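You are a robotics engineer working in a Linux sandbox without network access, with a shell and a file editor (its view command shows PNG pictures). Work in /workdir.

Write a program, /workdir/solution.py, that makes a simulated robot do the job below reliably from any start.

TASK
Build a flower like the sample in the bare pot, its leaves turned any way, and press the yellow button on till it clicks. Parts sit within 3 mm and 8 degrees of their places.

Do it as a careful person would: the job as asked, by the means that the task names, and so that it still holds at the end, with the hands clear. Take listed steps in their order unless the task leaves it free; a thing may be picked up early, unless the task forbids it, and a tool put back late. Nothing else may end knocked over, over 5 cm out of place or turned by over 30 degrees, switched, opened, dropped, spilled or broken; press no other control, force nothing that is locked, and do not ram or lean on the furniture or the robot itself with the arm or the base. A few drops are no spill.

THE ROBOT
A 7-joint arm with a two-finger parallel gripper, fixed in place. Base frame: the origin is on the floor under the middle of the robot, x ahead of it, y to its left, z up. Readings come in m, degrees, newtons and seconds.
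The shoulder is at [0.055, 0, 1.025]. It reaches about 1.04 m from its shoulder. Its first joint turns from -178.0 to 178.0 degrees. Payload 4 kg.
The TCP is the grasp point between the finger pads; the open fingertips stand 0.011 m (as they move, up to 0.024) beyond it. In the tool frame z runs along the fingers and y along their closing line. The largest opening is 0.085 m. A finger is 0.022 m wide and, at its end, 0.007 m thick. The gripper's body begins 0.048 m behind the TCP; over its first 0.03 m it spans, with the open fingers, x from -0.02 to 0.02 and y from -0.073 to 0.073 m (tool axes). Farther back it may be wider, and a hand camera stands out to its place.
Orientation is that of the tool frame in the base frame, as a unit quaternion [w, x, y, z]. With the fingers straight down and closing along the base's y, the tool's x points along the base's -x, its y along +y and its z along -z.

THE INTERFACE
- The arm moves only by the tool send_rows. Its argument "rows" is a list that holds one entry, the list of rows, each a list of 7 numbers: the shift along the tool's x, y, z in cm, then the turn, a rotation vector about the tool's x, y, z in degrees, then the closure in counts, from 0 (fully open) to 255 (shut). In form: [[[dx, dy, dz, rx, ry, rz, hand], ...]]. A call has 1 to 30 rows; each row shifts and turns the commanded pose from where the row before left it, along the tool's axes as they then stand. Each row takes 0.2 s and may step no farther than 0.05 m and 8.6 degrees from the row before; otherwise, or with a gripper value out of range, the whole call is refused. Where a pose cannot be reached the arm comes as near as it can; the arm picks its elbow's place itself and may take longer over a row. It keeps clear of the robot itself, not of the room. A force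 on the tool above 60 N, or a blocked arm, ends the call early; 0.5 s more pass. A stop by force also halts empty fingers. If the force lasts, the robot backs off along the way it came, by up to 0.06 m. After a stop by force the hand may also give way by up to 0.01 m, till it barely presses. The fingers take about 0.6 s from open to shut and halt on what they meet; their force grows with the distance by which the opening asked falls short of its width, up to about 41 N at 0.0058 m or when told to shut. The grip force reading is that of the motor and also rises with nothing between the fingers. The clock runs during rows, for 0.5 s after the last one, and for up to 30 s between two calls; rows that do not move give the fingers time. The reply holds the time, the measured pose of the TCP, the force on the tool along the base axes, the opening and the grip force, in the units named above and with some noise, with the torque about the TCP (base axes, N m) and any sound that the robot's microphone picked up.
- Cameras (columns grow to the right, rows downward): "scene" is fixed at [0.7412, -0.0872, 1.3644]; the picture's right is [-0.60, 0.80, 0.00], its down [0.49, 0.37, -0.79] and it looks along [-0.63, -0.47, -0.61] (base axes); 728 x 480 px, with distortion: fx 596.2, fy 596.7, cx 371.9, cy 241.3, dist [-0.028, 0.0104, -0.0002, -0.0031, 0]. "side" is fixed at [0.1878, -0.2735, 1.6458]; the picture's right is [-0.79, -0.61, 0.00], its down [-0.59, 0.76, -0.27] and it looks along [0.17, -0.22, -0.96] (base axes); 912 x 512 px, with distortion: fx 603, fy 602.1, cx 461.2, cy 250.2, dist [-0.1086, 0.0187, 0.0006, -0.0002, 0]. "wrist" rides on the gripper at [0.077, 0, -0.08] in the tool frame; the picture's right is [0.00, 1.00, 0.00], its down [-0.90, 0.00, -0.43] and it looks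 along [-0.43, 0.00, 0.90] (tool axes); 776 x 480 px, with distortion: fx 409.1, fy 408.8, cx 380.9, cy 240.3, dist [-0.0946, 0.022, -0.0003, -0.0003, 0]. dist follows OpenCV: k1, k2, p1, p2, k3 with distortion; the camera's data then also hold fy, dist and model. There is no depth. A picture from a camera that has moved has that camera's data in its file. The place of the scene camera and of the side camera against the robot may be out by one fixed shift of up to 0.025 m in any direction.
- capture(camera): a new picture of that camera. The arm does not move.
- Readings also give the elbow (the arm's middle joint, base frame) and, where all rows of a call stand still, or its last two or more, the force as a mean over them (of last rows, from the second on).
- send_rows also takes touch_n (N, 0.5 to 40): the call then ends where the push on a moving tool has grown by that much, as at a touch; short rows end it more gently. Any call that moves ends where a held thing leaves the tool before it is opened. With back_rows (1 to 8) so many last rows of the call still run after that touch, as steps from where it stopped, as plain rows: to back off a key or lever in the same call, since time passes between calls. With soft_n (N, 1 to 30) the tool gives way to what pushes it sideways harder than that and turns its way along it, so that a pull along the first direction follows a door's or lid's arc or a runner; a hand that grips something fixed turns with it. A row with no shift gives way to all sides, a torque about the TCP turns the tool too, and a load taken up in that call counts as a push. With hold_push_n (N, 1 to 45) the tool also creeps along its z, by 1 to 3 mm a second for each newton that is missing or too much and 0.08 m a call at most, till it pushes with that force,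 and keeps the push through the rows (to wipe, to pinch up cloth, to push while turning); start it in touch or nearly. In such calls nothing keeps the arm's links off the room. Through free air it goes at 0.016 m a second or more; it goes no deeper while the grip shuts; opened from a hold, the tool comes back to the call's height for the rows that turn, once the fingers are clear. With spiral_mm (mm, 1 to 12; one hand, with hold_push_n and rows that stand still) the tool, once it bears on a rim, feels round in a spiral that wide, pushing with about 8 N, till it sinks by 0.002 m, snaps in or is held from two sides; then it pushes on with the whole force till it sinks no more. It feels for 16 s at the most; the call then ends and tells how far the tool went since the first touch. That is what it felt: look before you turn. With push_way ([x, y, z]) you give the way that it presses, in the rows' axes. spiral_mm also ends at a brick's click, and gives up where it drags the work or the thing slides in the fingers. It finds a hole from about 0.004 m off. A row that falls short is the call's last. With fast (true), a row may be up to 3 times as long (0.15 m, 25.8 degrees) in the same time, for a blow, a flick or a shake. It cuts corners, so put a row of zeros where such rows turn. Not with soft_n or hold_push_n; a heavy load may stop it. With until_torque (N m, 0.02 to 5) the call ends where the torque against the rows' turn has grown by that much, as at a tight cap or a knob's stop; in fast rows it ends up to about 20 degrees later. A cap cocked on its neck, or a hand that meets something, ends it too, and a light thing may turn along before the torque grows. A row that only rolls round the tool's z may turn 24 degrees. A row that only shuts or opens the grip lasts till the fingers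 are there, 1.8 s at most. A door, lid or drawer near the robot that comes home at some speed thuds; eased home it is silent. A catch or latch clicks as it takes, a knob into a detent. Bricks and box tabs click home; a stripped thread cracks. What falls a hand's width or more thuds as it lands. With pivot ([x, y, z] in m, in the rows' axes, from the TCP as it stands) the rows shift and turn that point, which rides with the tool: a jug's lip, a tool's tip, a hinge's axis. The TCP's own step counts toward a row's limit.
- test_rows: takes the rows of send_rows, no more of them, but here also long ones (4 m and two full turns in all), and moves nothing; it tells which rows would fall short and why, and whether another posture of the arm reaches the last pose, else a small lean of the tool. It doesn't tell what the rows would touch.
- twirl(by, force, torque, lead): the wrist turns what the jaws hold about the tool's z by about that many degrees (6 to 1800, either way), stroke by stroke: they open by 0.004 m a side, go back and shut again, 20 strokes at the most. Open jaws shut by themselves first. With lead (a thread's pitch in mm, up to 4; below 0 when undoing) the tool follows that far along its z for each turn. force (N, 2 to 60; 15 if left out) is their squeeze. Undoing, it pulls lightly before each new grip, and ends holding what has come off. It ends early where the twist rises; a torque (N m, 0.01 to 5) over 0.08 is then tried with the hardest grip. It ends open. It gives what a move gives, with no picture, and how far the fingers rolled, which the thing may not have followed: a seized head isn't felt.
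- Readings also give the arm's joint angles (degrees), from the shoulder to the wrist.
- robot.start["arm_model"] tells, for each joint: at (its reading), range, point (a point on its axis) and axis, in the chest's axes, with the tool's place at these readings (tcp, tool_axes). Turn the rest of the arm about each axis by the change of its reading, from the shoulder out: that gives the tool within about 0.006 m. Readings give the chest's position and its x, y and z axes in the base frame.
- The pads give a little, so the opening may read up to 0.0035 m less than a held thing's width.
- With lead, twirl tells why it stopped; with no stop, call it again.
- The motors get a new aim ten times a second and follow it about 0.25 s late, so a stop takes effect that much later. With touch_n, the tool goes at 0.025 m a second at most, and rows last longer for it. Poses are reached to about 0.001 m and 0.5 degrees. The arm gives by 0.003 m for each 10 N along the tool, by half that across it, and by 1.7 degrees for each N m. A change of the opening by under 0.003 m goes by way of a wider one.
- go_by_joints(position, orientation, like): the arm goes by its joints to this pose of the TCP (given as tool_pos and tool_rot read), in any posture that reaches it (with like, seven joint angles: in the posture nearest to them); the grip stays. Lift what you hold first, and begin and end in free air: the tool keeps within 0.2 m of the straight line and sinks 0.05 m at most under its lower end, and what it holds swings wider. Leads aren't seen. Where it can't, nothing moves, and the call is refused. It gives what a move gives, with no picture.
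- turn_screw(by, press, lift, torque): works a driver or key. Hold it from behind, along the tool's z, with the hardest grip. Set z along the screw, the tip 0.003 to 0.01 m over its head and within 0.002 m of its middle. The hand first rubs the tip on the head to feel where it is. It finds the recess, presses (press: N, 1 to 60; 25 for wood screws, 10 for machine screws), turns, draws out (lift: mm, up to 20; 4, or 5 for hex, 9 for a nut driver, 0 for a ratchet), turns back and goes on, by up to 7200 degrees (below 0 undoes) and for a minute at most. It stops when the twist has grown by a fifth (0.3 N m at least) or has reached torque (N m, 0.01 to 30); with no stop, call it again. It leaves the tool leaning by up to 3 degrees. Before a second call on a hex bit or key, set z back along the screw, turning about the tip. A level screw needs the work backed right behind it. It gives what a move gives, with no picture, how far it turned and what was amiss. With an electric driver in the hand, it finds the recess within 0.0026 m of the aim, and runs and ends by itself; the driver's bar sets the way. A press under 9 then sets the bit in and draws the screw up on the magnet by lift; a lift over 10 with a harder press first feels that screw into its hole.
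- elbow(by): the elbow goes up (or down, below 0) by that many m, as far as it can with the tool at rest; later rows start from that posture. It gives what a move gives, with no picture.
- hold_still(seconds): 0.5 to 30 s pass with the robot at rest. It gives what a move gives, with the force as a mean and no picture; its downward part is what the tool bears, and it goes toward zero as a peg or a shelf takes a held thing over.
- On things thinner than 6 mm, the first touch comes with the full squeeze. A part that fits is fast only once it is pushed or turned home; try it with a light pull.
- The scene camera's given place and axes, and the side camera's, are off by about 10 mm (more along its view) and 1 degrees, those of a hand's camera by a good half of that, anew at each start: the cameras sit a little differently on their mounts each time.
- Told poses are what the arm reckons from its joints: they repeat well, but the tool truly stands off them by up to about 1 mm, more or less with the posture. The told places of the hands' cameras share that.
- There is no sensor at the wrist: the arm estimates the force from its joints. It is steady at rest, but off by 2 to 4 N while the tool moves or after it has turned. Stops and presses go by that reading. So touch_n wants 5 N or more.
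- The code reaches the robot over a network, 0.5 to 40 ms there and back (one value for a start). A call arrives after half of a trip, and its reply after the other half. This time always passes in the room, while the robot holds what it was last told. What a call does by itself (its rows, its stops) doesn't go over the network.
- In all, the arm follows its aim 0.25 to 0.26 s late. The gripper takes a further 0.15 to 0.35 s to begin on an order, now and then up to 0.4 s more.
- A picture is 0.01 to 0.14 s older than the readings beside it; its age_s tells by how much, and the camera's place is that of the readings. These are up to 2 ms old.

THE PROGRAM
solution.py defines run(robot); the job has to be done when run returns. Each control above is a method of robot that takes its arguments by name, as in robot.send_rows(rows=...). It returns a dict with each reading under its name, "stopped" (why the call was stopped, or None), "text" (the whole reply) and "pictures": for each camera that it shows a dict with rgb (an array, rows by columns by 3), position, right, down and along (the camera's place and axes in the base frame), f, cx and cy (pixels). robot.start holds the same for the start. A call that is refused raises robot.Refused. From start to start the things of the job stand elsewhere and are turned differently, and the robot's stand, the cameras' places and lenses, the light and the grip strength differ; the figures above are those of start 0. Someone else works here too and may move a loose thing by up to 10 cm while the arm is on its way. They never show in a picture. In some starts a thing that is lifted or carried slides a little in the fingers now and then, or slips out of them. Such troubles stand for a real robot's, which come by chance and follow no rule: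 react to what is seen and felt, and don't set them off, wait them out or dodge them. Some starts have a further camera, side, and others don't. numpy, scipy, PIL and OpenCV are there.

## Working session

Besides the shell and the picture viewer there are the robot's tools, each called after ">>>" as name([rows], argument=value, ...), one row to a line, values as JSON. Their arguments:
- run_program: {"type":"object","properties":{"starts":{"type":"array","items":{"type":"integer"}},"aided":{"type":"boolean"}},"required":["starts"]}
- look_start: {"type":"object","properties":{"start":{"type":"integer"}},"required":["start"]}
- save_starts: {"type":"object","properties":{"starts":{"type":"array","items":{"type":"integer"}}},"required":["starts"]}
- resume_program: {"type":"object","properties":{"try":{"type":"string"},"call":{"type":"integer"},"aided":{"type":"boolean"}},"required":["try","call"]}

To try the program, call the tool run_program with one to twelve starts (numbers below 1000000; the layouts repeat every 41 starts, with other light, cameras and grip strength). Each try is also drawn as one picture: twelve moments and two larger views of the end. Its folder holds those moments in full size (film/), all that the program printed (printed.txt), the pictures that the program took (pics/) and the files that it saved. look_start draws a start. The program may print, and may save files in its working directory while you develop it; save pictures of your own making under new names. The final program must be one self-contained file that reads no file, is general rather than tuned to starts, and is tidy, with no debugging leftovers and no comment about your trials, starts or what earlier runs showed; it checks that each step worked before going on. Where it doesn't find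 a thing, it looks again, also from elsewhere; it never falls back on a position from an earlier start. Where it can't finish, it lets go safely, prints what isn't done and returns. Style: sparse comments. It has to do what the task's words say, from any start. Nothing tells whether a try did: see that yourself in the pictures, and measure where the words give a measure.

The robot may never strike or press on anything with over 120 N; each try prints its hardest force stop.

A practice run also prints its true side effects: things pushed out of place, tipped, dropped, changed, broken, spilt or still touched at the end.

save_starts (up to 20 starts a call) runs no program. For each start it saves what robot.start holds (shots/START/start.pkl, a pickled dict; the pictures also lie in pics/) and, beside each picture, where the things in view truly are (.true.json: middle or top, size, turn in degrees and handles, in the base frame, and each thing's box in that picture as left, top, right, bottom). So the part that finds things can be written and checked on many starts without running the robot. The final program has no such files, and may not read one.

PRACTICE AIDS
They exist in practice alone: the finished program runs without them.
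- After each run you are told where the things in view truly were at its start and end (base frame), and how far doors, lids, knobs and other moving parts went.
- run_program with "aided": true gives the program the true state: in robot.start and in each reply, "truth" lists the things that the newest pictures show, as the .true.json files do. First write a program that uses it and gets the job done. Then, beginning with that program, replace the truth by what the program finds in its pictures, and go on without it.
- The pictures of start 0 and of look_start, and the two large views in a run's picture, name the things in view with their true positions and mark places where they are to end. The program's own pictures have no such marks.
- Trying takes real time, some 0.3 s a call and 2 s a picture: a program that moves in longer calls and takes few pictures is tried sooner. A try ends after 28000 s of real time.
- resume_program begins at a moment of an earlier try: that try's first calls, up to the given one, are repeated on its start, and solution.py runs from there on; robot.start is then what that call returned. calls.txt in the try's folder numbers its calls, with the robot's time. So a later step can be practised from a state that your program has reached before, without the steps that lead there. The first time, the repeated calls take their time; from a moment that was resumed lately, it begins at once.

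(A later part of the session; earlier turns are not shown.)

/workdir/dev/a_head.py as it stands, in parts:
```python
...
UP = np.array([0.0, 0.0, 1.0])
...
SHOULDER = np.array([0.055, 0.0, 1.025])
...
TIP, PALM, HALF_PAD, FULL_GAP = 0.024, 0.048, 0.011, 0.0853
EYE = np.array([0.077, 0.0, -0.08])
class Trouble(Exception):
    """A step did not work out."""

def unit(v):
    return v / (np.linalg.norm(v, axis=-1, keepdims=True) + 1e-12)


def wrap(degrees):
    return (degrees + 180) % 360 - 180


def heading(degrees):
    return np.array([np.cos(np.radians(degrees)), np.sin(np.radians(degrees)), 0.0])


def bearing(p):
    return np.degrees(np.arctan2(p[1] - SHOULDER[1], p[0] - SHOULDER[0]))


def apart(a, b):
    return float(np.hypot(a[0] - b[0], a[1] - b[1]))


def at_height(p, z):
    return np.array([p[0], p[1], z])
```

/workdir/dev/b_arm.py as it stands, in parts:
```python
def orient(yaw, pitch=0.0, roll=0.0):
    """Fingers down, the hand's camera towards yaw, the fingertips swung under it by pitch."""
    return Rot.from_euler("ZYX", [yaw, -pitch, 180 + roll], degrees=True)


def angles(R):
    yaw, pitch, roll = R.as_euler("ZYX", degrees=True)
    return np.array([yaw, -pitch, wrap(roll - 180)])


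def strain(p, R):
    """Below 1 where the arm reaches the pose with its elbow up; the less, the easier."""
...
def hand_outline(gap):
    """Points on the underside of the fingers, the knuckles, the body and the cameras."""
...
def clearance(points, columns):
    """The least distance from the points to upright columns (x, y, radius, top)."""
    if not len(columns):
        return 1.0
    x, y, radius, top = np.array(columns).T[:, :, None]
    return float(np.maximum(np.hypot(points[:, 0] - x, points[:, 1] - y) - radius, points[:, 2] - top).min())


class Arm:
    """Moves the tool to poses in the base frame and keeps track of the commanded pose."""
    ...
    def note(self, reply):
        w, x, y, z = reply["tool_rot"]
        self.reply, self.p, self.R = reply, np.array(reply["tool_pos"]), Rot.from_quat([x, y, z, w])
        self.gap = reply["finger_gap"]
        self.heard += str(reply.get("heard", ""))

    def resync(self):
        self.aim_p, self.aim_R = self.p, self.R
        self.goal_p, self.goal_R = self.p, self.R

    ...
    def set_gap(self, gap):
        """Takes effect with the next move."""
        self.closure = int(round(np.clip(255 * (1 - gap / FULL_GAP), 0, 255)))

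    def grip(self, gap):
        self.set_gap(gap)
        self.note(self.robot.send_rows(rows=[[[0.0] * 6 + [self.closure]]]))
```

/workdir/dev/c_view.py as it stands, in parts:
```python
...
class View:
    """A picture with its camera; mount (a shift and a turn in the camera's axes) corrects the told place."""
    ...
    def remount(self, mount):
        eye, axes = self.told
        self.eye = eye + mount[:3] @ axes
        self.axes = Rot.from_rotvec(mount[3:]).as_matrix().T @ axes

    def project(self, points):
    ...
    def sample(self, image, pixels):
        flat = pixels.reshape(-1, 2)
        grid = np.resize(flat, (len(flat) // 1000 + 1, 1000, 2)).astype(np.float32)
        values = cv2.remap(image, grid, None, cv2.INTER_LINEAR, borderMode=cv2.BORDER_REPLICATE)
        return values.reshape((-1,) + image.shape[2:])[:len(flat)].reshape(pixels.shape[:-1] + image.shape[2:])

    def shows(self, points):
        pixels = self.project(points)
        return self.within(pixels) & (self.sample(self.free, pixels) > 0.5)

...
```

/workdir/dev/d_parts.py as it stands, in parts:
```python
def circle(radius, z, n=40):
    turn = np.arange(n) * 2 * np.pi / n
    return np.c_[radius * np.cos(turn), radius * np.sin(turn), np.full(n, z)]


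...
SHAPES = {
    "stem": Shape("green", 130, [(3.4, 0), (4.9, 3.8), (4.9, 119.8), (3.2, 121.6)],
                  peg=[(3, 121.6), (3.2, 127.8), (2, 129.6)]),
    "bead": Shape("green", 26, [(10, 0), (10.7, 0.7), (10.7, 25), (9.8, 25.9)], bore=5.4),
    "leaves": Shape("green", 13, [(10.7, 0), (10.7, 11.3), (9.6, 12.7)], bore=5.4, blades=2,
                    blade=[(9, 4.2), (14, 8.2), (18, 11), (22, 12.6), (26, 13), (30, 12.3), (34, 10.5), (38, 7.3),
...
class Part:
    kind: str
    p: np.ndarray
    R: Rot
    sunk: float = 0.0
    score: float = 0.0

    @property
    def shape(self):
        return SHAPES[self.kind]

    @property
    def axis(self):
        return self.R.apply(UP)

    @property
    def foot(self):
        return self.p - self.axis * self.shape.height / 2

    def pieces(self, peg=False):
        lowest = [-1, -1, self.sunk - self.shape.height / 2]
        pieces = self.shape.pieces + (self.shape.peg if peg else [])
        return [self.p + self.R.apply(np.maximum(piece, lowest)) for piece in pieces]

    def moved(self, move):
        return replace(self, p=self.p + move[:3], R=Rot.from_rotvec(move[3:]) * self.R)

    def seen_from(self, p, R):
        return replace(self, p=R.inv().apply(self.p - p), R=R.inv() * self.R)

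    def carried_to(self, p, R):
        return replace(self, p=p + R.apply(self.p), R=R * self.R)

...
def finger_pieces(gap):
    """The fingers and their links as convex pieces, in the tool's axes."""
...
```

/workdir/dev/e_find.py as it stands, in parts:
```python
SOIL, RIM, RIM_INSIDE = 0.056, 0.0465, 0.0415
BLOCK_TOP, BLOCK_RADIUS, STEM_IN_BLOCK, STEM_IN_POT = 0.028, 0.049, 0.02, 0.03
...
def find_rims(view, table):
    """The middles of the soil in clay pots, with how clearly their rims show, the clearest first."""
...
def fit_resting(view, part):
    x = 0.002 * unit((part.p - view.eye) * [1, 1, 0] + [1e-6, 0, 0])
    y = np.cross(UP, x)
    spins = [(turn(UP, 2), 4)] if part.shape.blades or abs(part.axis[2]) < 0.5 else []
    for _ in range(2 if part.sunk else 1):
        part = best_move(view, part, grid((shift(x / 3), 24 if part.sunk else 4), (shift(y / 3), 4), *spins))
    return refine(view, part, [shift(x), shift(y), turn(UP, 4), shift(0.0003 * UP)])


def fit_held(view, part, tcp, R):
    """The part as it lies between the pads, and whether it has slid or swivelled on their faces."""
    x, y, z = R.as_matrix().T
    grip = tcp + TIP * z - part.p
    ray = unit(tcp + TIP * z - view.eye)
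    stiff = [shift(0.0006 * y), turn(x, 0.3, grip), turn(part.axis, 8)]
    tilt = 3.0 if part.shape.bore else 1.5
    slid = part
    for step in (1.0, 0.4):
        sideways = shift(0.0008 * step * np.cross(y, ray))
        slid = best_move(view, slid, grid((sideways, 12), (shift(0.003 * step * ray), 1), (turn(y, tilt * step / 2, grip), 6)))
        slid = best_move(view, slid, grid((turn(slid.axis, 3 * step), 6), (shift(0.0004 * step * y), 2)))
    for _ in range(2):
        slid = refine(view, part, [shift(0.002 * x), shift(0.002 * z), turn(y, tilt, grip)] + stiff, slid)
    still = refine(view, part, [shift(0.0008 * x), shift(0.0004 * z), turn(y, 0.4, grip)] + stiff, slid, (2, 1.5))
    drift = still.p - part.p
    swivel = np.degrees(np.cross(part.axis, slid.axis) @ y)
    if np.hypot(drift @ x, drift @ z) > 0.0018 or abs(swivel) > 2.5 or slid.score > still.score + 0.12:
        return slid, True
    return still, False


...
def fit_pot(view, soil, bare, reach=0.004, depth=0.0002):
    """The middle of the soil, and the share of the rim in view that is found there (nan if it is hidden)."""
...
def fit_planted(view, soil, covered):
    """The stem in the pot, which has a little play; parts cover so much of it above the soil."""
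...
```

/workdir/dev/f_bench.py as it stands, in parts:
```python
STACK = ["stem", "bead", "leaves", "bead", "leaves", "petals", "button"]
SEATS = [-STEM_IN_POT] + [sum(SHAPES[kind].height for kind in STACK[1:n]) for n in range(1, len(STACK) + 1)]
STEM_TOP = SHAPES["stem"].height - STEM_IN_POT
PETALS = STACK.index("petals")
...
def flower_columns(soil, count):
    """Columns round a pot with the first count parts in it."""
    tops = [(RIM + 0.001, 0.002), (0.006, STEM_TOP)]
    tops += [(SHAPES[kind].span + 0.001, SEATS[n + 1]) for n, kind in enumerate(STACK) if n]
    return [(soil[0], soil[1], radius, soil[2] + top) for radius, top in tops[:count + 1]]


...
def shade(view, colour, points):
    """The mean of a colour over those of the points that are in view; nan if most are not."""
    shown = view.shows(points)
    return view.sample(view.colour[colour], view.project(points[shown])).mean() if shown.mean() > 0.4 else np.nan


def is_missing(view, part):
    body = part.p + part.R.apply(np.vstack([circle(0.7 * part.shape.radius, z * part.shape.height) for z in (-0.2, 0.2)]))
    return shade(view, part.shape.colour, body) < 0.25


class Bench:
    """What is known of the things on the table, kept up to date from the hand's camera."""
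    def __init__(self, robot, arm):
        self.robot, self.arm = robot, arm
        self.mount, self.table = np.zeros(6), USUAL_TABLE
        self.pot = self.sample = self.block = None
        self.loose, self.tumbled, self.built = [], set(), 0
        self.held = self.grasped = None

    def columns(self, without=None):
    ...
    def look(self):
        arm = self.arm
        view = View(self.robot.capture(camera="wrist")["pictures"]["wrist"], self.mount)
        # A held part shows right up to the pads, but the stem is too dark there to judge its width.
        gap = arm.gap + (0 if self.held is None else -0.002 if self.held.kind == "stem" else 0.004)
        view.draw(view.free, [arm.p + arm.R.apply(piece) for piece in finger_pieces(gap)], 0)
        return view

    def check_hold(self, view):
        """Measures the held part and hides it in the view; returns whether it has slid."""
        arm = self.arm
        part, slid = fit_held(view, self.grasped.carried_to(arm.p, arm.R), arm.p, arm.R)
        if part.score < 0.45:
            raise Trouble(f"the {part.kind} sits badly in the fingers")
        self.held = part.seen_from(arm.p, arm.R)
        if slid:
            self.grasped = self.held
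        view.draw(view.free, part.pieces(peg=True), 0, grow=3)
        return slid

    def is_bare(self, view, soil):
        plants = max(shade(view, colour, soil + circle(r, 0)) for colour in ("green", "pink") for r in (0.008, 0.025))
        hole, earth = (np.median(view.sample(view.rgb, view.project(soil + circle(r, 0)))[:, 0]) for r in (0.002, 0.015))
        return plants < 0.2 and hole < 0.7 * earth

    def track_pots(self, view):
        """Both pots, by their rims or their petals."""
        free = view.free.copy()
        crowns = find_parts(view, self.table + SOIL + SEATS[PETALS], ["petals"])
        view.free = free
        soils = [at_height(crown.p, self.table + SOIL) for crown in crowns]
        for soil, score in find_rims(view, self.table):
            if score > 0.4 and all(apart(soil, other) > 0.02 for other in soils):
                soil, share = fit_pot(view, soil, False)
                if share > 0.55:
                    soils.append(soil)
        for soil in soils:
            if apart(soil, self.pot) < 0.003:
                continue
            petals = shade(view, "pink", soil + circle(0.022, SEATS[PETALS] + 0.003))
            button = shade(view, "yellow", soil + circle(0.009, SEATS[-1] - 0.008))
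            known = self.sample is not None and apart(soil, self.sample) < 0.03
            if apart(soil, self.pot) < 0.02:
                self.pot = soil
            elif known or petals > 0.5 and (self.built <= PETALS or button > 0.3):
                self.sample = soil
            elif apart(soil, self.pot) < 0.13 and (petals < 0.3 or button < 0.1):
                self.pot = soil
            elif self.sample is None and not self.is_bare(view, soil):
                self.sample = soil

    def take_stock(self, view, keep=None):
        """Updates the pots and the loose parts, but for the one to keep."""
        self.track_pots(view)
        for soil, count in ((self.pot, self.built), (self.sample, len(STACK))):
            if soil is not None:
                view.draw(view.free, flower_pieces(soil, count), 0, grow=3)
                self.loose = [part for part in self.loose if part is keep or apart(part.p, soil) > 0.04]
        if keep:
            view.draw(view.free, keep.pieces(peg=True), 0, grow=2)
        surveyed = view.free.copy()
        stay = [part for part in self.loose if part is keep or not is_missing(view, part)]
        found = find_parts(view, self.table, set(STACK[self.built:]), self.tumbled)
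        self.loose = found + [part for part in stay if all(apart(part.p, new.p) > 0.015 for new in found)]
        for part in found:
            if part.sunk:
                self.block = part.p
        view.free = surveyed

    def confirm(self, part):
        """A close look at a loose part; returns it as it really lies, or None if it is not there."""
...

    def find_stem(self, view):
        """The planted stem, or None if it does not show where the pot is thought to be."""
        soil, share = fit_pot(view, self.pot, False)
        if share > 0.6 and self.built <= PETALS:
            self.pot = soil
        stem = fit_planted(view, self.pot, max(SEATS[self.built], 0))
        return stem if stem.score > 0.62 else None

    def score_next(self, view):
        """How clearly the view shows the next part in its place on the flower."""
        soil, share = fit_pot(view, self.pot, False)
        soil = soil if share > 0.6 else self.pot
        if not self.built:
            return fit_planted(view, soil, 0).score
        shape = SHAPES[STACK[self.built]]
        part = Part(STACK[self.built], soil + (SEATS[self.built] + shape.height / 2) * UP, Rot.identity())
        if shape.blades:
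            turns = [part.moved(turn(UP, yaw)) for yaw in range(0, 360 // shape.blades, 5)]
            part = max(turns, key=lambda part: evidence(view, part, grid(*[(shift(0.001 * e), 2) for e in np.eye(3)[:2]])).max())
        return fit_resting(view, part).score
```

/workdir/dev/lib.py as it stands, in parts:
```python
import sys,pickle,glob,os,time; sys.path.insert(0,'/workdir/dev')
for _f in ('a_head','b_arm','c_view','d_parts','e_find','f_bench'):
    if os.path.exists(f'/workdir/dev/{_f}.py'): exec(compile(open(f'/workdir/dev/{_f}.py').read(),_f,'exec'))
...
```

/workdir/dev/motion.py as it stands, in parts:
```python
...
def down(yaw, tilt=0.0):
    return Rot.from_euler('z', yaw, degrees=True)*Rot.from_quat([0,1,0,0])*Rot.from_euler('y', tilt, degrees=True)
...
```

View /workdir/view/samples.png

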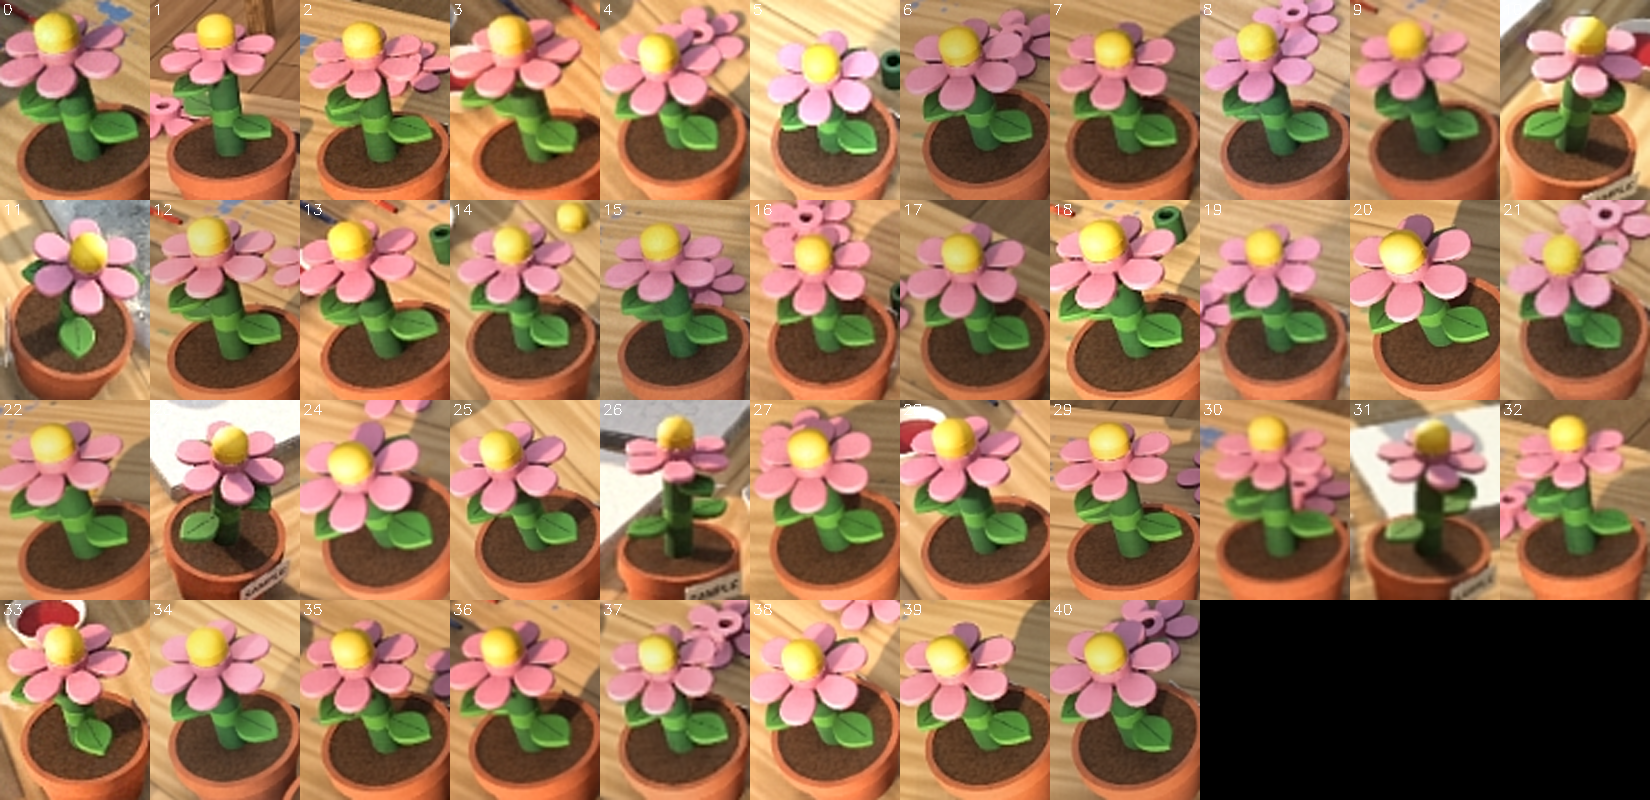

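```bash
cd /workdir && ls runs/013_start3 runs/013_start3/pics | head -24; df -h /workdir | tail -1; du -sh runs
cat > dev/g_build.py <<'EOF'


OPENING = 0.04
SIGHT = np.array([-0.35, 0.0, 0.937])
# Ways to look at a spot: the hand's twist, and its lean outward and to the left (degrees).
STANCES = [(0, 0, 0), (110, 0, 22), (110, 0, -22), (0, 25, 0), (-110, 0, 22), (-110, 0, -22)]
# For each kind: how high above its foot the fingertips end, and the hand's favoured pitch.
GRIPS = {"stem": (0.085, 10), "bead": (0.008, 26), "leaves": (0.0015, 20), "petals": (0.0035, 20), "button": (0.0015, 20)}
OUTLINE = hand_outline(OPENING)


def grasp_pose(part, yaw, pitch, table):
    """The pose that takes the part; leaves and lying parts are taken across their length."""
    if part.lying or part.kind == "leaves":
        yaw += wrap(2 * (part.yaw - yaw)) / 2
    inset = min(0.006, 0.0004 * abs(pitch))
    spot = part.foot + GRIPS[part.kind][0] * UP
    if part.lying:
        spot = at_height(part.p + heading(yaw) * (0.025 if part.kind == "stem" else 0.003), table + 0.001)
    spot = spot + (HALF_PAD - inset) * np.sin(np.radians(abs(pitch))) * UP
    R = orient(yaw, pitch)
    return spot - R.apply([-np.sign(pitch) * inset, 0, TIP]), R


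def gripped(part, p, R):
    """The part in the tool's axes once the pads have centred it; a bead is the same either way up."""
    held = part.seen_from(p, R)
    axis = unit(held.axis * [1, 0, 1])
    R = Rot.from_rotvec(np.cross(held.axis, axis)) * held.R
    if part.lying and part.kind == "bead" and axis[0] < 0:
        R = R * Rot.from_euler("x", 180, True)
    return replace(held, p=held.p * [1, 0, 1], R=R, sunk=0.0)


def upright_pitch(held):
    return np.degrees(np.arctan2(held.axis[0], -held.axis[2]))


def hand_at(held, foot, yaw):
    """The pose that holds the part upright with its foot at that point."""
    R = orient(yaw, upright_pitch(held))
    return foot - R.apply(held.foot), R


def lowest_foot(held):
    """How low above the soil a threaded part can be taken before the stem meets the palm."""
    pitch = np.radians(upright_pitch(held))
    depth = held.foot[2] + PALM
    if held.foot[0] + depth * np.tan(pitch) > 0.027:
        return -np.inf
    return STEM_TOP + 0.004 + 0.005 * abs(np.tan(pitch)) - depth / np.cos(pitch)


class Builder:
    def __init__(self, robot):
        self.robot, self.arm = robot, Arm(robot)
        self.bench = Bench(robot, self.arm)
        self.source = self.lost_at = None
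        self.offered, self.doubts = False, []

    def safe_height(self, R, held=None):
        """The tool's height at which the hand and what it holds pass over a whole flower."""
        held = held or self.bench.held
        points = np.vstack([OUTLINE] + (held.pieces() if held else []))
        return self.bench.table + SOIL + SEATS[-1] + 0.02 - R.apply(points)[:, 2].min()

    def move(self, p, R=None, **options):
        arm, bench = self.arm, self.bench
        arrived = arm.go(p, R, **options)
        if bench.held and (arm.gap < 2 * bench.held.shape.radius - 0.005 or "left the tool" in arm.reply["text"]):
            kind, bench.held, self.lost_at = bench.held.kind, None, arm.p
            bench.tumbled.add(kind)
            arm.note(self.robot.hold_still(seconds=2))
            raise Trouble(f"the {kind} slipped out of the fingers")
        if not arrived and "touch" not in options:
            raise Trouble("the arm met something")
        return arrived

    def rise(self, height=0.0):
        height = max(height, self.safe_height(self.arm.goal_R))
        if self.arm.aim_p[2] < height - 0.004:
            self.move(at_height(self.arm.aim_p, height))

    def travel(self, p, R):
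        """Up, across above everything, and down."""
        height = max(self.safe_height(R), self.safe_height(self.arm.goal_R))
        self.rise(height)
        if p[2] < height - 0.004:
            self.move(at_height(p, height), R)
        self.move(p, R, rest=1)

    def lower(self, p, R, step=0.005, touches=(8, 8)):
        """Goes down by feel and returns how far short it stays; the second go gets past a light catch."""
        for touch in touches:
            if self.move(p, R, step=step, touch=touch) or self.arm.p[2] - p[2] < 0.004:
                break
        return self.arm.p[2] - p[2]

    def let_go(self):
        self.bench.held = None
        self.arm.resync()
        self.arm.grip(OPENING)
        self.move(self.arm.p + 0.012 * UP, step=0.01)
        self.rise()

    def ease(self, p, R, columns, held=None):
        """How much room a low pose and the way up from it leave, less a little for the arm's strain."""
        effort = max(strain(p, R), strain(at_height(p, self.safe_height(R, held)), R))
        if effort >= 1:
            return -1.0
        room = clearance(p + R.apply(OUTLINE), columns)
        return room if room < 0.001 else min(room, 0.02) * (1 - 0.9 * max(effort - 0.5, 0))

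    def view_from(self, spot, distance, twist=0, out=25, left=0):
        """A view of the spot in the nearest stance that the arm can take, or None."""
        b = bearing(spot)
        for more in sorted(range(-40, 45, 5), key=abs):
            lean = (out + more) * heading(b) + left * heading(b + 90)
            R = Rot.from_rotvec(np.cross(lean, UP), degrees=True) * orient(b + twist)
            for stretch in (1, 1.08, 1.16, 1.28):
                p = spot - R.apply(stretch * distance * SIGHT + EYE)
                if strain(p, R) < 1 and p[2] > self.safe_height(R):
                    self.travel(p, R)
                    return self.bench.look()
        return None

    def views_round(self, anchor, rings=(0, 0.22, 0.44), twists=(0, 110, -110)):
        """Views of the table ever farther round the anchor, then again from other sides."""
        for twist in twists:
            for ring in rings:
                for angle in np.linspace(0, 360, int(ring / 0.04) + 1, endpoint=False):
                    spot = at_height(anchor + ring * heading(bearing(anchor) + 90 + angle), self.bench.table)
                    lean = 25 * heading(twist) + 60 * ring * heading(90 + angle + bearing(anchor) - bearing(spot))
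                    view = self.view_from(spot, 0.4, twist, *lean[:2]) if 0.22 < apart(spot, SHOULDER) < 1.0 else None
                    if view:
                        yield view

    def bare_pot_in(self, view):
        for soil, score in find_rims(view, self.bench.table):
            if score > 0.4:
                soil, share = fit_pot(view, soil, True, depth=0.01)
                if share > 0.6 and is_bare(view, soil):
                    return soil
        return None

    def views_for_pot(self):
        """Views of where the fixed cameras show a rim, then of the table in front of the arm."""
        pictures = self.robot.start["pictures"]
        rims = [rim for name in pictures for rim in find_rims(View(pictures[name]), self.bench.table)]
        for soil, score in sorted(rims, key=lambda rim: -rim[1]):
            view = self.view_from(soil, 0.34) if score > 0.4 and apart(soil, SHOULDER) < 0.95 else None
            if view:
                yield view
        yield from self.views_round(SHOULDER + 0.55 * heading(bearing(self.robot.start["tool_pos"])))

    def calibrate_on_pot(self):
        """Finds the bare pot, and from several views of it how the camera really sits on the hand."""
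        bench = self.bench
        for _ in range(4):
            pot = next((soil for soil in map(self.bare_pot_in, self.views_for_pot()) if soil is not None), None)
            if pot is None:
                break
            views, soils = [], []
            for stance in STANCES:
                view = self.view_from(pot, 0.25, *stance)
                soil = self.bare_pot_in(view) if view else None
                if soil is not None:
                    if apart(soil, pot) > 0.025:
                        pot, views, soils = at_height(soil, pot[2]), [], []
                    views.append(view)
                    soils.append(soil)
            if len(views) >= 5:
                mount, pot, misfit = calibrate(views, soils)
                if misfit < 1.8:
                    bench.mount, bench.pot, bench.table = mount, pot, pot[2] - SOIL
                    for view in views:
                        view.remount(mount)
                        bench.take_stock(view)
                    return
        raise Trouble("the bare pot was not found")

    def middle(self):
        return np.mean([self.bench.pot] + [part.p for part in self.bench.loose], 0)

    def survey(self):
        bench = self.bench
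        for view in self.views_round(self.middle(), (0, 0.22), (0,)):
            bench.take_stock(view)
            kinds = [part.kind for part in bench.loose]
            if bench.sample is not None and all(kinds.count(kind) >= STACK.count(kind) for kind in STACK):
                return

    def candidates(self, kind):
        return [part for part in self.bench.loose
                if part.kind == kind and sum(apart(part.p, doubt) < 0.02 for doubt in self.doubts) < 2]

    def search(self, kind):
        views = self.views_round(self.middle() if self.lost_at is None else self.lost_at)
        while not self.candidates(kind):
            view = next(views, None)
            if view is None:
                raise Lost(f"no {kind} was found")
            self.bench.take_stock(view)
        return self.candidates(kind)

    def seat(self, held):
        """The height above the soil to which the held part's foot is taken."""
        return max(SEATS[self.bench.built], lowest_foot(held) if held.shape.bore else -np.inf)

    def plan_setting(self, held, foot):
        """The ease and the yaw of the best way to hold the part upright there."""
        columns = self.bench.columns()
        columns += flower_columns(self.bench.pot, 0 if apart(foot, self.bench.pot) < 0.01 else self.bench.built)
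        return max((self.ease(*hand_at(held, foot, yaw), columns, held) - 1e-6 * abs(twist), yaw)
                   for twist in range(-140, 141, 10) for yaw in [bearing(foot) + twist])

    def plan_grasp(self, part, favoured):
        """The merit, yaw and pitch of the best grasp from which the part can also be put on."""
        bench = self.bench
        columns = bench.columns(part) + flower_columns(bench.pot, bench.built)
        yaws = bearing(part.p) + np.arange(-140, 141, 10)
        if part.lying or part.kind == "leaves":
            yaws = [part.yaw] if part.kind == "stem" else [part.yaw, part.yaw + 180]
        plans = []
        for pitch in (-38, -32, -26) if part.lying else (0, 10, 20, 26, 32, 38):
            poses = {yaw: grasp_pose(part, yaw, pitch, bench.table) for yaw in yaws}
            taking, yaw = max((self.ease(p, R, columns, gripped(part, p, R)) - 1e-6 * abs(wrap(yaw - bearing(p))), yaw)
                              for yaw, (p, R) in poses.items())
            held = gripped(part, *poses[yaw])
            setting, _ = self.plan_setting(held, bench.pot + self.seat(held) * UP)
            if min(taking, setting) > 0:
                plans.append((taking + setting - 0.0002 * abs(pitch - favoured), yaw, pitch))
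        return max(plans, default=(-1.0, 0.0, 0.0))

    def line_up(self, kind, favoured):
        """Brings the open hand close above a part of that kind, and returns the part and the grasp."""
        bench = self.bench
        for _ in range(8):
            (merit, yaw, pitch), part = max(((self.plan_grasp(part, favoured), part) for part in self.search(kind)),
                                            key=lambda plan: plan[0][0] + 0.02 * plan[1].score)
            if merit < 0:
                raise Trouble(f"the {kind} lies where the hand cannot take it")
            p, R = grasp_pose(part, yaw, pitch, bench.table)
            self.arm.set_gap(OPENING)
            for go, height in ((self.travel, self.safe_height(R)), (self.move, part.top + 0.045)):
                go(at_height(p, height), R, **({} if go == self.travel else {"rest": 1}))
                planned, part = part, bench.confirm(part)
                if part is None:
                    self.doubts.append(planned.p)
                    break
                p, R = grasp_pose(part, yaw, pitch, bench.table)
                columns = bench.columns(part) + flower_columns(bench.pot, bench.built)
                if apart(part.p, planned.p) > 0.006 or self.ease(p, R, columns) <= 0:
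                    break
            else:
                return part, p, R
        raise Trouble(f"the {kind} could not be made out")

    def pick(self, kind, favoured):
        arm, bench = self.arm, self.bench
        part, p, R = self.line_up(kind, favoured)
        if self.lower(p, R, 0.015) > 0.004:
            raise Trouble(f"the fingers met something beside the {kind}")
        arm.grip(0)
        if abs(arm.gap - 2 * part.shape.radius) > 0.003:
            raise Trouble(f"the fingers did not close on the {kind}")
        bench.loose.remove(part)
        bench.held = bench.grasped = gripped(part, arm.p, arm.R)
        self.source, self.lost_at = part, None
        self.move(p + 0.03 * UP, step=0.01)
        self.rise()

    def put_back(self):
        """Sets the held part down where it was taken, or on free table near there."""
        bench, held = self.bench, self.bench.held
        feet = [at_height(self.source.p + r * heading(angle), bench.table)
                for r in (0, 0.04, 0.08) for angle in range(0, 360, 45 if r else 360)]
        columns = bench.columns() + flower_columns(bench.pot, bench.built)
        feet.sort(key=lambda foot: -min(clearance(foot[None] + 0.001 * UP, columns), held.shape.span + 0.01))
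        if held.kind == "stem" and bench.block is not None:
            feet = [at_height(bench.block, bench.table + BLOCK_TOP - STEM_IN_BLOCK)]
        plans = ((self.plan_setting(held, foot), foot) for foot in feet)
        (_, yaw), foot = next((plan for plan in plans if plan[0][0] > 0), ((0, bearing(feet[0])), feet[0]))
        p, R = hand_at(held, foot, yaw)
        self.travel(p + 0.035 * UP, R)
        self.lower(p - 0.002 * UP, R)
        self.lost_at = foot
        self.let_go()

    def mouth(self):
        return self.bench.pot + (STEM_TOP if self.bench.built else 0) * UP

    def clear_sight(self, view, yaw):
        """A pose beside the mouth from which the fingers and the held part do not hide it."""
        bench, mouth = self.bench, self.mouth()
        depths = (0, 0.008, min(0.04, STEM_TOP - SEATS[bench.built])) if bench.built else (0,)
        points = np.vstack([mouth + circle(0.008, -depth, 12) for depth in depths])
        options = []
        for r in (0.025, 0.035, 0.045, 0.06, 0.075):
            for angle in range(0, 360, 30):
                p, R = hand_at(bench.held, mouth + r * heading(yaw + angle) + 0.013 * UP, yaw)
                slant = np.degrees(np.arccos(unit(p + R.apply(EYE) - mouth)[2]))
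                shown = view.shows(self.arm.p + (self.arm.R * R.inv()).apply(points - p)).mean()
                if strain(p, R) < 1 and clearance(p + R.apply(OUTLINE), bench.columns()) > 0.005:
                    options.append((shown - r - 0.01 * max(14 - slant, 0), p, R))
        if not options:
            raise Trouble("there is no room beside the pot")
        return max(options, key=lambda option: option[0])[1:]

    def aim(self):
        """Brings the held part beside the pot; returns the yaw, the mouth and the way up from it."""
        bench = self.bench
        for _ in range(6):
            pot = bench.pot
            ease, yaw = self.plan_setting(bench.held, pot + self.seat(bench.held) * UP)
            if ease <= 0:
                raise Trouble("the pot cannot be reached with this grip")
            p, R = hand_at(bench.held, self.mouth() - 0.04 * heading(yaw), yaw)
            self.travel(at_height(p, self.safe_height(R)), R)
            view = bench.look()
            bench.take_stock(view)
            if apart(bench.pot, pot) > 0.006:
                continue
            self.move(*self.clear_sight(view, yaw), rest=1)
            found = bench.find_mouth(bench.look())
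            if found:
                return (yaw, *found)
            next((view for view in self.views_round(bench.pot, (0, 0.1)) if bench.take_stock(view)), None)
        raise Trouble("the pot could not be made out")

    def hover(self, foot, yaw):
        """Holds the part's foot at that point, and looks that it has not slid meanwhile."""
        for _ in range(4):
            p, R = hand_at(self.bench.held, foot, yaw)
            self.move(p, R, step=0.025, rest=1)
            self.arm.resync()
            self.move(p, R, rest=1)
            held = self.bench.held
            self.bench.look()
            if not self.bench.slid:
                return held
        raise Trouble(f"the {held.kind} keeps sliding in the fingers")

    def put_on(self):
        """Threads the held part on, or plants the stem; returns once it has been felt to go home."""
        arm, bench = self.arm, self.bench
        for nudge in ([0, 0], [0, 0], [1.5, 0], [-1.5, 0], [0, 1.5], [0, -1.5]):
            yaw, mouth, up = self.aim()
            mouth = mouth + (nudge[0] * heading(yaw) + nudge[1] * heading(yaw + 90)) / 1000
            held = self.hover(mouth + 0.005 * UP, yaw)
            p, R = hand_at(held, mouth - up * (mouth[2] - bench.pot[2] - self.seat(held) + 0.002), yaw)
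            above, self.offered, arm.heard = arm.goal_p, True, ""
            short = self.lower(p, R)
            if held.kind == "button" and short < 0.007:
                self.press(p - 0.008 * UP, R)
            if short < 0.007:
                return self.let_go()
            self.move(above + 0.008 * UP, step=0.01)
            self.offered = False
        raise Trouble(f"the {held.kind} would not go on")

    def clicked(self):
        return "snap" in self.arm.heard or "click" in self.arm.heard

    def press(self, p, R):
        for touch in (10, 20):
            if not self.clicked():
                self.move(p, R, step=0.003, touch=touch)

    def press_with_fingertips(self):
        arm, bench = self.arm, self.bench
        button = Part("button", np.array([0, 0, TIP + SHAPES["button"].height / 2]), Rot.from_euler("x", 180, True))
        foot = bench.pot + SEATS[-2] * UP
        p, R = hand_at(button, foot, self.plan_setting(button, foot)[1])
        arm.set_gap(0)
        self.travel(p + 0.015 * UP, R)
        self.press(p - 0.01 * UP, R)
        self.move(p + 0.02 * UP, step=0.01)
        self.rise()

    def is_on(self, felt):
        """Whether the next part sits on the flower; in doubt, what was felt counts unless a spare one lies about."""
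        bench, kind, best = self.bench, STACK[self.bench.built], 0.0
        for stance in [None] * felt + STANCES[:3]:
            view = self.view_from(bench.pot + 0.04 * UP, 0.24, *stance) if stance else bench.look()
            if view:
                bench.take_stock(view)
                best = max(best, bench.score_next(view))
                if best > (0.7 if kind == "leaves" else 0.62):
                    return True
        return felt and len(self.candidates(kind)) < STACK[bench.built:].count(kind)

    def recover(self):
        """Leaves the hand empty, open and up."""
        for _ in range(3):
            try:
                self.arm.resync()
                return self.put_back() if self.bench.held else self.let_go()
            except Trouble as trouble:
                print(f"While clearing the hand: {trouble}.")
        self.bench.held = None
        self.arm.grip(OPENING)

    def add_next(self):
        kind = STACK[self.bench.built]
        for change in (0, 0, -10, 10, -20, 0, 10, -10):
            self.offered = felt = False
            try:
                self.pick(kind, GRIPS[kind][1] + change)
                self.put_on()
                felt = True
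            except Lost:
                raise
            except Trouble as trouble:
                print(f"Trying again: {trouble}.")
                self.recover()
            if self.offered and self.is_on(felt):
                self.bench.built += 1
                return
        raise Trouble(f"the {kind} could not be put on")

    def build(self):
        self.arm.note(self.robot.elbow(by=0.25))
        self.arm.resync()
        self.calibrate_on_pot()
        self.survey()
        while self.bench.built < len(STACK):
            self.add_next()
        if not self.clicked():
            self.press_with_fingertips()
        self.rise(self.bench.table + 0.27)


def run(robot):
    builder = Builder(robot)
    try:
        builder.build()
    except (Trouble, robot.Refused) as trouble:
        builder.recover()
        print(f"Stopped: {trouble}. Not put on: {', '.join(STACK[builder.bench.built:]) or 'nothing'}.")
    else:
        print("The flower is built" + (" and the button clicked." if builder.clicked() else ", but no click was heard."))
EOF
python - <<'EOF'
s=open('/workdir/dev/a_head.py').read()
s=s.replace('''def unit(v):''','''class Lost(Trouble):
    """A thing was searched for in vain."""


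def unit(v):''')
open('/workdir/dev/a_head.py','w').write(s)
s=open('/workdir/dev/d_parts.py').read()
s=s.replace('''    def pieces(self, peg=False):''','''    @property
    def top(self):
        return np.vstack(self.pieces(peg=True))[:, 2].max()

    @property
    def lying(self):
        return abs(self.axis[2]) < 0.5

    @property
    def yaw(self):
        x, y, _ = self.axis if self.lying else self.R.apply([1, 0, 0])
        return np.degrees(np.arctan2(y, x))

    def pieces(self, peg=False):''')
open('/workdir/dev/d_parts.py','w').write(s)
s=open('/workdir/dev/e_find.py').read()
s=s.replace("part.shape.blades or abs(part.axis[2]) < 0.5","part.shape.blades or part.lying")
open('/workdir/dev/e_find.py','w').write(s)
s=open('/workdir/dev/f_bench.py').read()
a=s.index('    def is_bare'); b=s.index('    def track_pots')
s=s[:a]+s[b:]
s=s.replace('''def is_missing(view''','''def is_bare(view, soil):
    plants = max(shade(view, colour, soil + circle(r, 0)) for colour in ("green", "pink") for r in (0.008, 0.025))
    hole, earth = (np.median(view.sample(view.rgb, view.project(soil + circle(r, 0)))[:, 0]) for r in (0.002, 0.015))
    return plants < 0.2 and hole < 0.7 * earth


def is_missing(view''').replace("self.is_bare(","is_bare(")
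s=s.replace('''        self.held = self.grasped = None
''','''        self.held, self.grasped, self.slid = None, None, False
''')
s=s.replace('''finger_pieces(gap)], 0)
        return view
''','''finger_pieces(gap)], 0)
        if self.held:
            self.check_hold(view)
        return view
''')
s=s.replace('''"""Measures the held part and hides it in the view; returns whether it has slid."""''','''"""Measures the held part and hides it in the view."""''')
s=s.replace("part, slid = fit_held","part, self.slid = fit_held").replace("        if slid:\n","        if self.slid:\n").replace("        return slid\n","")
s=s.replace('''"""Both pots, by their rims or their petals."""''','''"""Follows both pots by their rims or their petals; returns whether the one to fill is in view."""''')
s=s.replace('''                self.sample = soil

    def take_stock''','''                self.sample = soil
        return any(apart(soil, self.pot) < 0.003 for soil in soils)

    def take_stock''')
s=s.replace('''"""Updates the pots and the loose parts, but for the one to keep."""
        self.track_pots(view)
''','''"""Updates the pots and the loose parts but the one to keep; returns whether the pot is in view."""
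        pot_seen, free = self.track_pots(view), view.free.copy()
''').replace('''        surveyed = view.free.copy()
''','').replace('''        view.free = surveyed
''','''        view.free = free
        return pot_seen
''')
a=s.index('    def find_stem'); b=s.index('    def score_next')
s=s[:a]+'''    def find_mouth(self, view):
        """The hole, or the planted stem's tip, and the way up from it; None if the pot is not where it was."""
        soil, share = fit_pot(view, self.pot, not self.built)
        if share > 0.6 and self.built <= PETALS:
            self.pot = soil
        if not self.built:
            return (soil, UP) if share > 0.6 else None
        stem = fit_planted(view, self.pot, SEATS[self.built])
        return (stem.p + stem.axis * stem.shape.height / 2, stem.axis) if stem.score > 0.58 else None

'''+s[b:]
open('/workdir/dev/f_bench.py','w').write(s)
EOF
cat > dev/z_debug.py <<'EOF'


import pickle, builtins, traceback, functools, time
_LOG, _F, _T = [], open('dbg.txt', 'w'), {}
_NAMES = {'flower stem': 'stem', 'stem bead': 'bead', 'leaf pair': 'leaves', 'petal ring': 'petals', 'flower button': 'button'}
def _d(*a): builtins.print(*a, file=_F, flush=True)
def print(*a):
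    _d('>>>', *a); builtins.print(*a)
def _mm(v): return np.round(1e3 * np.asarray(v), 1).tolist()
def _truth(kind, p):
    c = [t for t in _T.get('truth') or [] if _NAMES.get(t['name'], t['name']) == kind and 'centre' in t]
    if not c: return ''
    t = min(c, key=lambda t: np.linalg.norm(t['centre'] - p))
    return f"err {_mm(p - t['centre'])} tilt {t['tilt']}"
class _Proxy:
    def __init__(s, r): s._r = r; s.n = 0
    def __getattr__(s, k):
        f = getattr(s._r, k)
        if k in ('start', 'Refused'): return f
        def g(**kw):
            s.n += 1; r = f(**kw); _T['n'] = s.n
            if k == 'capture': _T['truth'] = r.get('truth'); _T['pic'] = r['pictures'][kw['camera']]
            elif r.get('stopped') or r.get('heard'): _d(f'   [{s.n}]', k, r.get('stopped'), r.get('heard'), r.get('wrist_force'), r.get('finger_gap'))
            return r
        return g
def _wrap(cls, name, after):
    f = getattr(cls, name)
    @functools.wraps(f)
    def g(s, *a, **k):
        r = f(s, *a, **k); after(s, r, *a, **k); return r
    setattr(cls, name, g)
_look = Bench.look
def _l(s):
    st = {k: (list(v) if k == 'loose' else v) for k, v in vars(s).items() if k not in ('robot', 'arm')}
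    try: return _look(s)
    finally:
        pic = dict(_T['pic']); pic['rgb'] = cv2.imencode('.png', pic['rgb'])[1]
        flat = lambda q: (q.kind, q.p, q.R.as_quat(), q.sunk, q.score) if isinstance(q, Part) else [flat(x) for x in q] if isinstance(q, list) else q
        _LOG.append(dict(n=_T['n'], by=traceback.extract_stack()[-2].name, pic=pic, p=s.arm.p, R=s.arm.R.as_quat(), gap=s.arm.gap, truth=_T['truth'], st={k: flat(v) for k, v in st.items()}))
        if s.held:
            w = s.held.carried_to(s.arm.p, s.arm.R)
            _d(f"  [{_T['n']}] held {s.held.score:.2f} foot {_mm(s.held.foot)} pitch {upright_pitch(s.held):.1f}", 'SLID' * bool(s.slid), _truth(w.kind, w.p))
Bench.look = _l
_wrap(Bench, 'confirm', lambda s, r, part: _d(f"  [{_T['n']}] confirm", part.kind, r and f"{r.score:.2f} at {_mm(r.p)} moved {1e3 * apart(r.p, part.p):.1f} {'lying' * bool(r.lying)} {_truth(r.kind, r.p)}"))
_wrap(Bench, 'find_mouth', lambda s, r, v: _d(f"  [{_T['n']}] mouth", r and (_mm(r[0] - s.pot), _truth('flower pot', s.pot - .028 * UP))))
_wrap(Bench, 'score_next', lambda s, r, v: _d(f"  [{_T['n']}] score_next {STACK[s.built]} {r:.2f}"))
_wrap(Builder, 'lower', lambda s, r, p, *a, **k: _d(f"  [{_T['n']}] lower off {_mm(s.arm.p - p)} F {s.arm.reply['wrist_force']}"))
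_wrap(Builder, 'hover', lambda s, r, foot, yaw: _d(f"  [{_T['n']}] hover off {_mm(r.carried_to(s.arm.p, s.arm.R).foot - foot)}"))
_wrap(Builder, 'line_up', lambda s, r, *a: _d(f"[{_T['n']}] == {r[0].kind} grasp {np.round(angles(r[2]))} r {apart(r[1], SHOULDER):.2f}"))
_wrap(Builder, 'calibrate_on_pot', lambda s, r: _d(f"[{_T['n']}] cal", _mm(s.bench.mount[:3]), np.round(np.degrees(s.bench.mount[3:]), 2), _mm(s.bench.pot), _truth('flower pot', s.bench.pot - .028 * UP)))
_wrap(Builder, 'survey', lambda s, r: _d(f"[{_T['n']}] survey", [(q.kind, round(q.score, 2)) for q in s.bench.loose], s.bench.sample))
_cal = calibrate
def calibrate(*a):
    r = _cal(*a); _d('  misfit', round(r[2], 2), len(a[0])); return r
_run = run
def run(robot):
    try: _run(_Proxy(robot))
    except Exception: print(traceback.format_exc()[-900:])
    finally:
        _d('cpu', round(time.process_time()), 'calls', _T.get('n')); pickle.dump(_LOG, open('looks.pkl', 'wb'))
EOF
cat > dev/mk.sh <<'EOF'
#!/bin/sh
cd /workdir/dev; cat a_head.py b_arm.py c_view.py d_parts.py e_find.py f_bench.py g_build.py "$@" > ../solution.py; python -m py_compile ../solution.py && wc -l ../solution.py
EOF
chmod +x dev/mk.sh; dev/mk.sh z_debug.py; sed -i "s/'f_bench')/'f_bench','g_build')/" dev/lib.py; python -m pyflakes solution.py 2>&1 | head
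```

```text
runs/013_start3:
calls.txt
dbg.txt
film
film.png
log.pkl
pics
printed.txt
solution.py

runs/013_start3/pics:
000_scene.json
000_scene.png
000_side.json
000_side.png
000_wrist.json
000_wrist.png
004_wrist.json
004_wrist.png
006_wrist.json
006_wrist.png
008_wrist.json
008_wrist.png
011_wrist.json
/dev/vda        252G  3.0G   79G   4% /
1.2G	runs
1326 ../solution.py
python3.13: No module named pyflakes
```

>>> run_program(starts=[3,9,46,51], aided=true)

```text
start 3: the program ran to its end; ended at 224 s after 163 calls; force stops 0; side effects: none; picture: runs/014_start3/film.png
truly, at the start (base frame, m): flower pot middle [0.76, 0.077, 0.788], turned -142.0 degrees; flower stem middle [0.649, 0.143, 0.833], turned -51.0 degrees; stem bead middle [0.665, 0.013, 0.773], turned 119.0 degrees; leaf pair middle [0.46, 0.13, 0.766], turned 42.0 degrees; stem bead middle [0.567, 0.007, 0.773], turned 85.0 degrees; leaf pair middle [0.56, 0.08, 0.766], turned 41.0 degrees; petal ring middle [0.753, -0.106, 0.766], turned 42.0 degrees; flower button middle [0.565, 0.238, 0.769], turned -15.0 degrees; drying block middle [0.649, 0.143, 0.774], turned -51.0 degrees; sample flower middle [0.893, -0.036, 0.843], turned -38.0 degrees
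truly, at the end (base frame, m): flower pot middle [0.76, 0.077, 0.788], turned -142.0 degrees; flower stem middle [0.761, 0.077, 0.851], turned -78.0 degrees; stem bead middle [0.761, 0.078, 0.868], turned 92.0 degrees; leaf pair middle [0.761, 0.078, 0.887], turned 6.0 degrees; stem bead middle [0.76, 0.077, 0.829], turned 130.0 degrees; leaf pair middle [0.761, 0.077, 0.848], turned 6.0 degrees; petal ring middle [0.761, 0.077, 0.9], turned 56.0 degrees; flower button middle [0.761, 0.078, 0.917], turned -4.0 degrees; sample flower middle [0.893, -0.036, 0.843], turned -38.0 degrees; drying block middle [0.649, 0.143, 0.774], turned -51.0 degrees; flat paintbrush middle [0.795, 0.235, 0.772], turned 45.0 degrees; clay heart middle [0.785, 0.338, 0.774], turned -135.0 degrees; clay flower middle [0.897, 0.305, 0.789], turned -135.0 degrees; silver bottle flip lid middle [0.955, 0.347, 0.872], turned to -0.0 degrees (shut 0.0, open 150.0); paint cap middle [0.955, 0.347, 0.861], turned -135.0 degrees; silver paint bottle middle [0.955, 0.347, 0.819], turned -135.0 degrees
truly, parts that move: silver bottle flip lid turns from 0 (shut) to 150 (open) degrees: -0 at the start, -0 to -0 on the way, -0 at the end
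The flower is built and the button clicked.

start 9: the program ran to its end; ended at 233 s after 186 calls; force stops 0; side effects: none; picture: runs/014_start9/film.png
truly, at the start (base frame, m): flower pot middle [0.44, -0.317, 0.788], turned 69.0 degrees; flower stem middle [0.482, -0.174, 0.833], turned -101.0 degrees; stem bead middle [0.327, -0.112, 0.773], turned -20.0 degrees; leaf pair middle [0.316, -0.226, 0.766], turned 17.0 degrees; stem bead middle [0.318, -0.385, 0.773], turned 127.0 degrees; leaf pair middle [0.463, -0.041, 0.766], turned 135.0 degrees; petal ring middle [0.384, -0.48, 0.766], turned 169.0 degrees; flower button middle [0.291, -0.464, 0.769], turned -100.0 degrees; drying block middle [0.482, -0.174, 0.774], turned -101.0 degrees; sample flower middle [0.506, -0.478, 0.843], turned -81.0 degrees; flat paintbrush middle [0.628, -0.247, 0.772], turned 0.0 degrees
truly, at the end (base frame, m): flower pot middle [0.44, -0.317, 0.788], turned 69.0 degrees; flower stem middle [0.44, -0.317, 0.851], turned -119.0 degrees; stem bead middle [0.439, -0.318, 0.868], turned 32.0 degrees; leaf pair middle [0.439, -0.318, 0.848], turned -39.0 degrees; stem bead middle [0.44, -0.317, 0.829], turned 141.0 degrees; leaf pair middle [0.44, -0.317, 0.887], turned 141.0 degrees; petal ring middle [0.44, -0.317, 0.9], turned 179.0 degrees; flower button middle [0.439, -0.318, 0.917], turned -37.0 degrees; sample flower middle [0.506, -0.478, 0.843], turned -81.0 degrees; drying block middle [0.482, -0.174, 0.774], turned -101.0 degrees; flat paintbrush middle [0.628, -0.247, 0.772], turned 0.0 degrees; clay heart middle [0.694, -0.166, 0.774], turned 180.0 degrees; clay flower middle [0.749, -0.269, 0.789], turned 180.0 degrees; silver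 bottle flip lid middle [0.821, -0.28, 0.872], turned to -0.0 degrees (shut 0.0, open 150.0); paint cap middle [0.821, -0.281, 0.861], turned 180.0 degrees; silver paint bottle middle [0.821, -0.281, 0.819], turned 180.0 degrees
truly, parts that move: silver bottle flip lid turns from 0 (shut) to 150 (open) degrees: -0 at the start, -0 to -0 on the way, -0 at the end
Trying again: the petals slipped out of the fingers.
Trying again: the petals slipped out of the fingers.
The flower is built and the button clicked.

start 46: the program ran to its end; ended at 204 s after 158 calls; force stops 0; side effects: none; picture: runs/014_start46/film.png
truly, at the start (base frame, m): flower pot middle [0.386, -0.325, 0.788], turned 57.0 degrees; flower stem middle [0.445, -0.149, 0.833], turned -95.0 degrees; stem bead middle [0.277, -0.366, 0.773], turned -42.0 degrees; leaf pair middle [0.263, -0.288, 0.766], turned -92.0 degrees; stem bead middle [0.358, -0.494, 0.773], turned -54.0 degrees; leaf pair middle [0.253, -0.445, 0.766], turned -100.0 degrees; petal ring middle [0.262, -0.608, 0.766], turned 3.0 degrees; flower button middle [0.271, -0.531, 0.769], turned -161.0 degrees; sample flower middle [0.458, -0.47, 0.843], turned -93.0 degrees; drying block middle [0.445, -0.149, 0.774], turned -95.0 degrees; flat paintbrush middle [0.579, -0.247, 0.772], turned 0.0 degrees
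truly, at the end (base frame, m): flower pot middle [0.386, -0.325, 0.788], turned 57.0 degrees; flower stem middle [0.386, -0.324, 0.851], turned -119.0 degrees; stem bead middle [0.386, -0.324, 0.868], turned -57.0 degrees; leaf pair middle [0.387, -0.324, 0.887], turned -43.0 degrees; stem bead middle [0.386, -0.325, 0.829], turned -26.0 degrees; leaf pair middle [0.386, -0.325, 0.848], turned -44.0 degrees; petal ring middle [0.387, -0.324, 0.9], turned 29.0 degrees; flower button middle [0.386, -0.324, 0.917], turned -168.0 degrees; sample flower middle [0.458, -0.47, 0.843], turned -93.0 degrees; drying block middle [0.445, -0.149, 0.774], turned -95.0 degrees; flat paintbrush middle [0.579, -0.247, 0.772], turned 0.0 degrees; clay heart middle [0.644, -0.166, 0.774], turned 180.0 degrees; clay flower middle [0.699, -0.269, 0.789], turned -180.0 degrees; silver bottle flip lid middle [0.771, -0.28, 0.872], turned to -0.0 degrees (shut 0.0, open 150.0); paint cap middle [0.771, -0.28, 0.861], turned 180.0 degrees; silver paint bottle middle [0.771, -0.28, 0.819], turned 180.0 degrees
truly, parts that move: silver bottle flip lid turns from 0 (shut) to 150 (open) degrees: -0 at the start, -0 to -0 on the way, -0 at the end
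The flower is built and the button clicked.

start 51: the program ran to its end; ended at 214 s after 168 calls; force stops 0; side effects: none; picture: runs/014_start51/film.png
truly, at the start (base frame, m): flower pot middle [0.316, -0.276, 0.788], turned 179.0 degrees; flower stem middle [0.418, -0.327, 0.833], turned -82.0 degrees; stem bead middle [0.492, -0.346, 0.773], turned 5.0 degrees; leaf pair middle [0.327, -0.495, 0.766], turned -102.0 degrees; stem bead middle [0.317, -0.616, 0.773], turned 110.0 degrees; leaf pair middle [0.402, -0.219, 0.766], turned 86.0 degrees; petal ring middle [0.342, -0.738, 0.766], turned 163.0 degrees; flower button middle [0.417, -0.48, 0.769], turned -84.0 degrees; drying block middle [0.418, -0.327, 0.774], turned -82.0 degrees; flat paintbrush middle [0.628, -0.397, 0.772], turned 0.0 degrees; clay heart middle [0.694, -0.316, 0.774], turned 180.0 degrees; sample flower middle [0.476, -0.656, 0.843], turned -113.0 degrees; water pot middle [0.693, -0.166, 0.8], turned 180.0 degrees
truly, at the end (base frame, m): flower pot middle [0.316, -0.276, 0.788], turned 179.0 degrees; flower stem middle [0.316, -0.276, 0.851], turned -85.0 degrees; stem bead middle [0.316, -0.276, 0.868], turned -19.0 degrees; leaf pair middle [0.316, -0.276, 0.848], turned -7.0 degrees; stem bead middle [0.316, -0.276, 0.829], turned 179.0 degrees; leaf pair middle [0.316, -0.276, 0.887], turned 153.0 degrees; petal ring middle [0.316, -0.276, 0.9], turned 155.0 degrees; flower button middle [0.316, -0.276, 0.917], turned -107.0 degrees; drying block middle [0.418, -0.327, 0.774], turned -82.0 degrees; flat paintbrush middle [0.628, -0.397, 0.772], turned 0.0 degrees
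truly, parts that move: silver bottle flip lid turns from 0 (shut) to 150 (open) degrees: -0 at the start, -0 to -0 on the way, -0 at the end
The flower is built and the button clicked.
```

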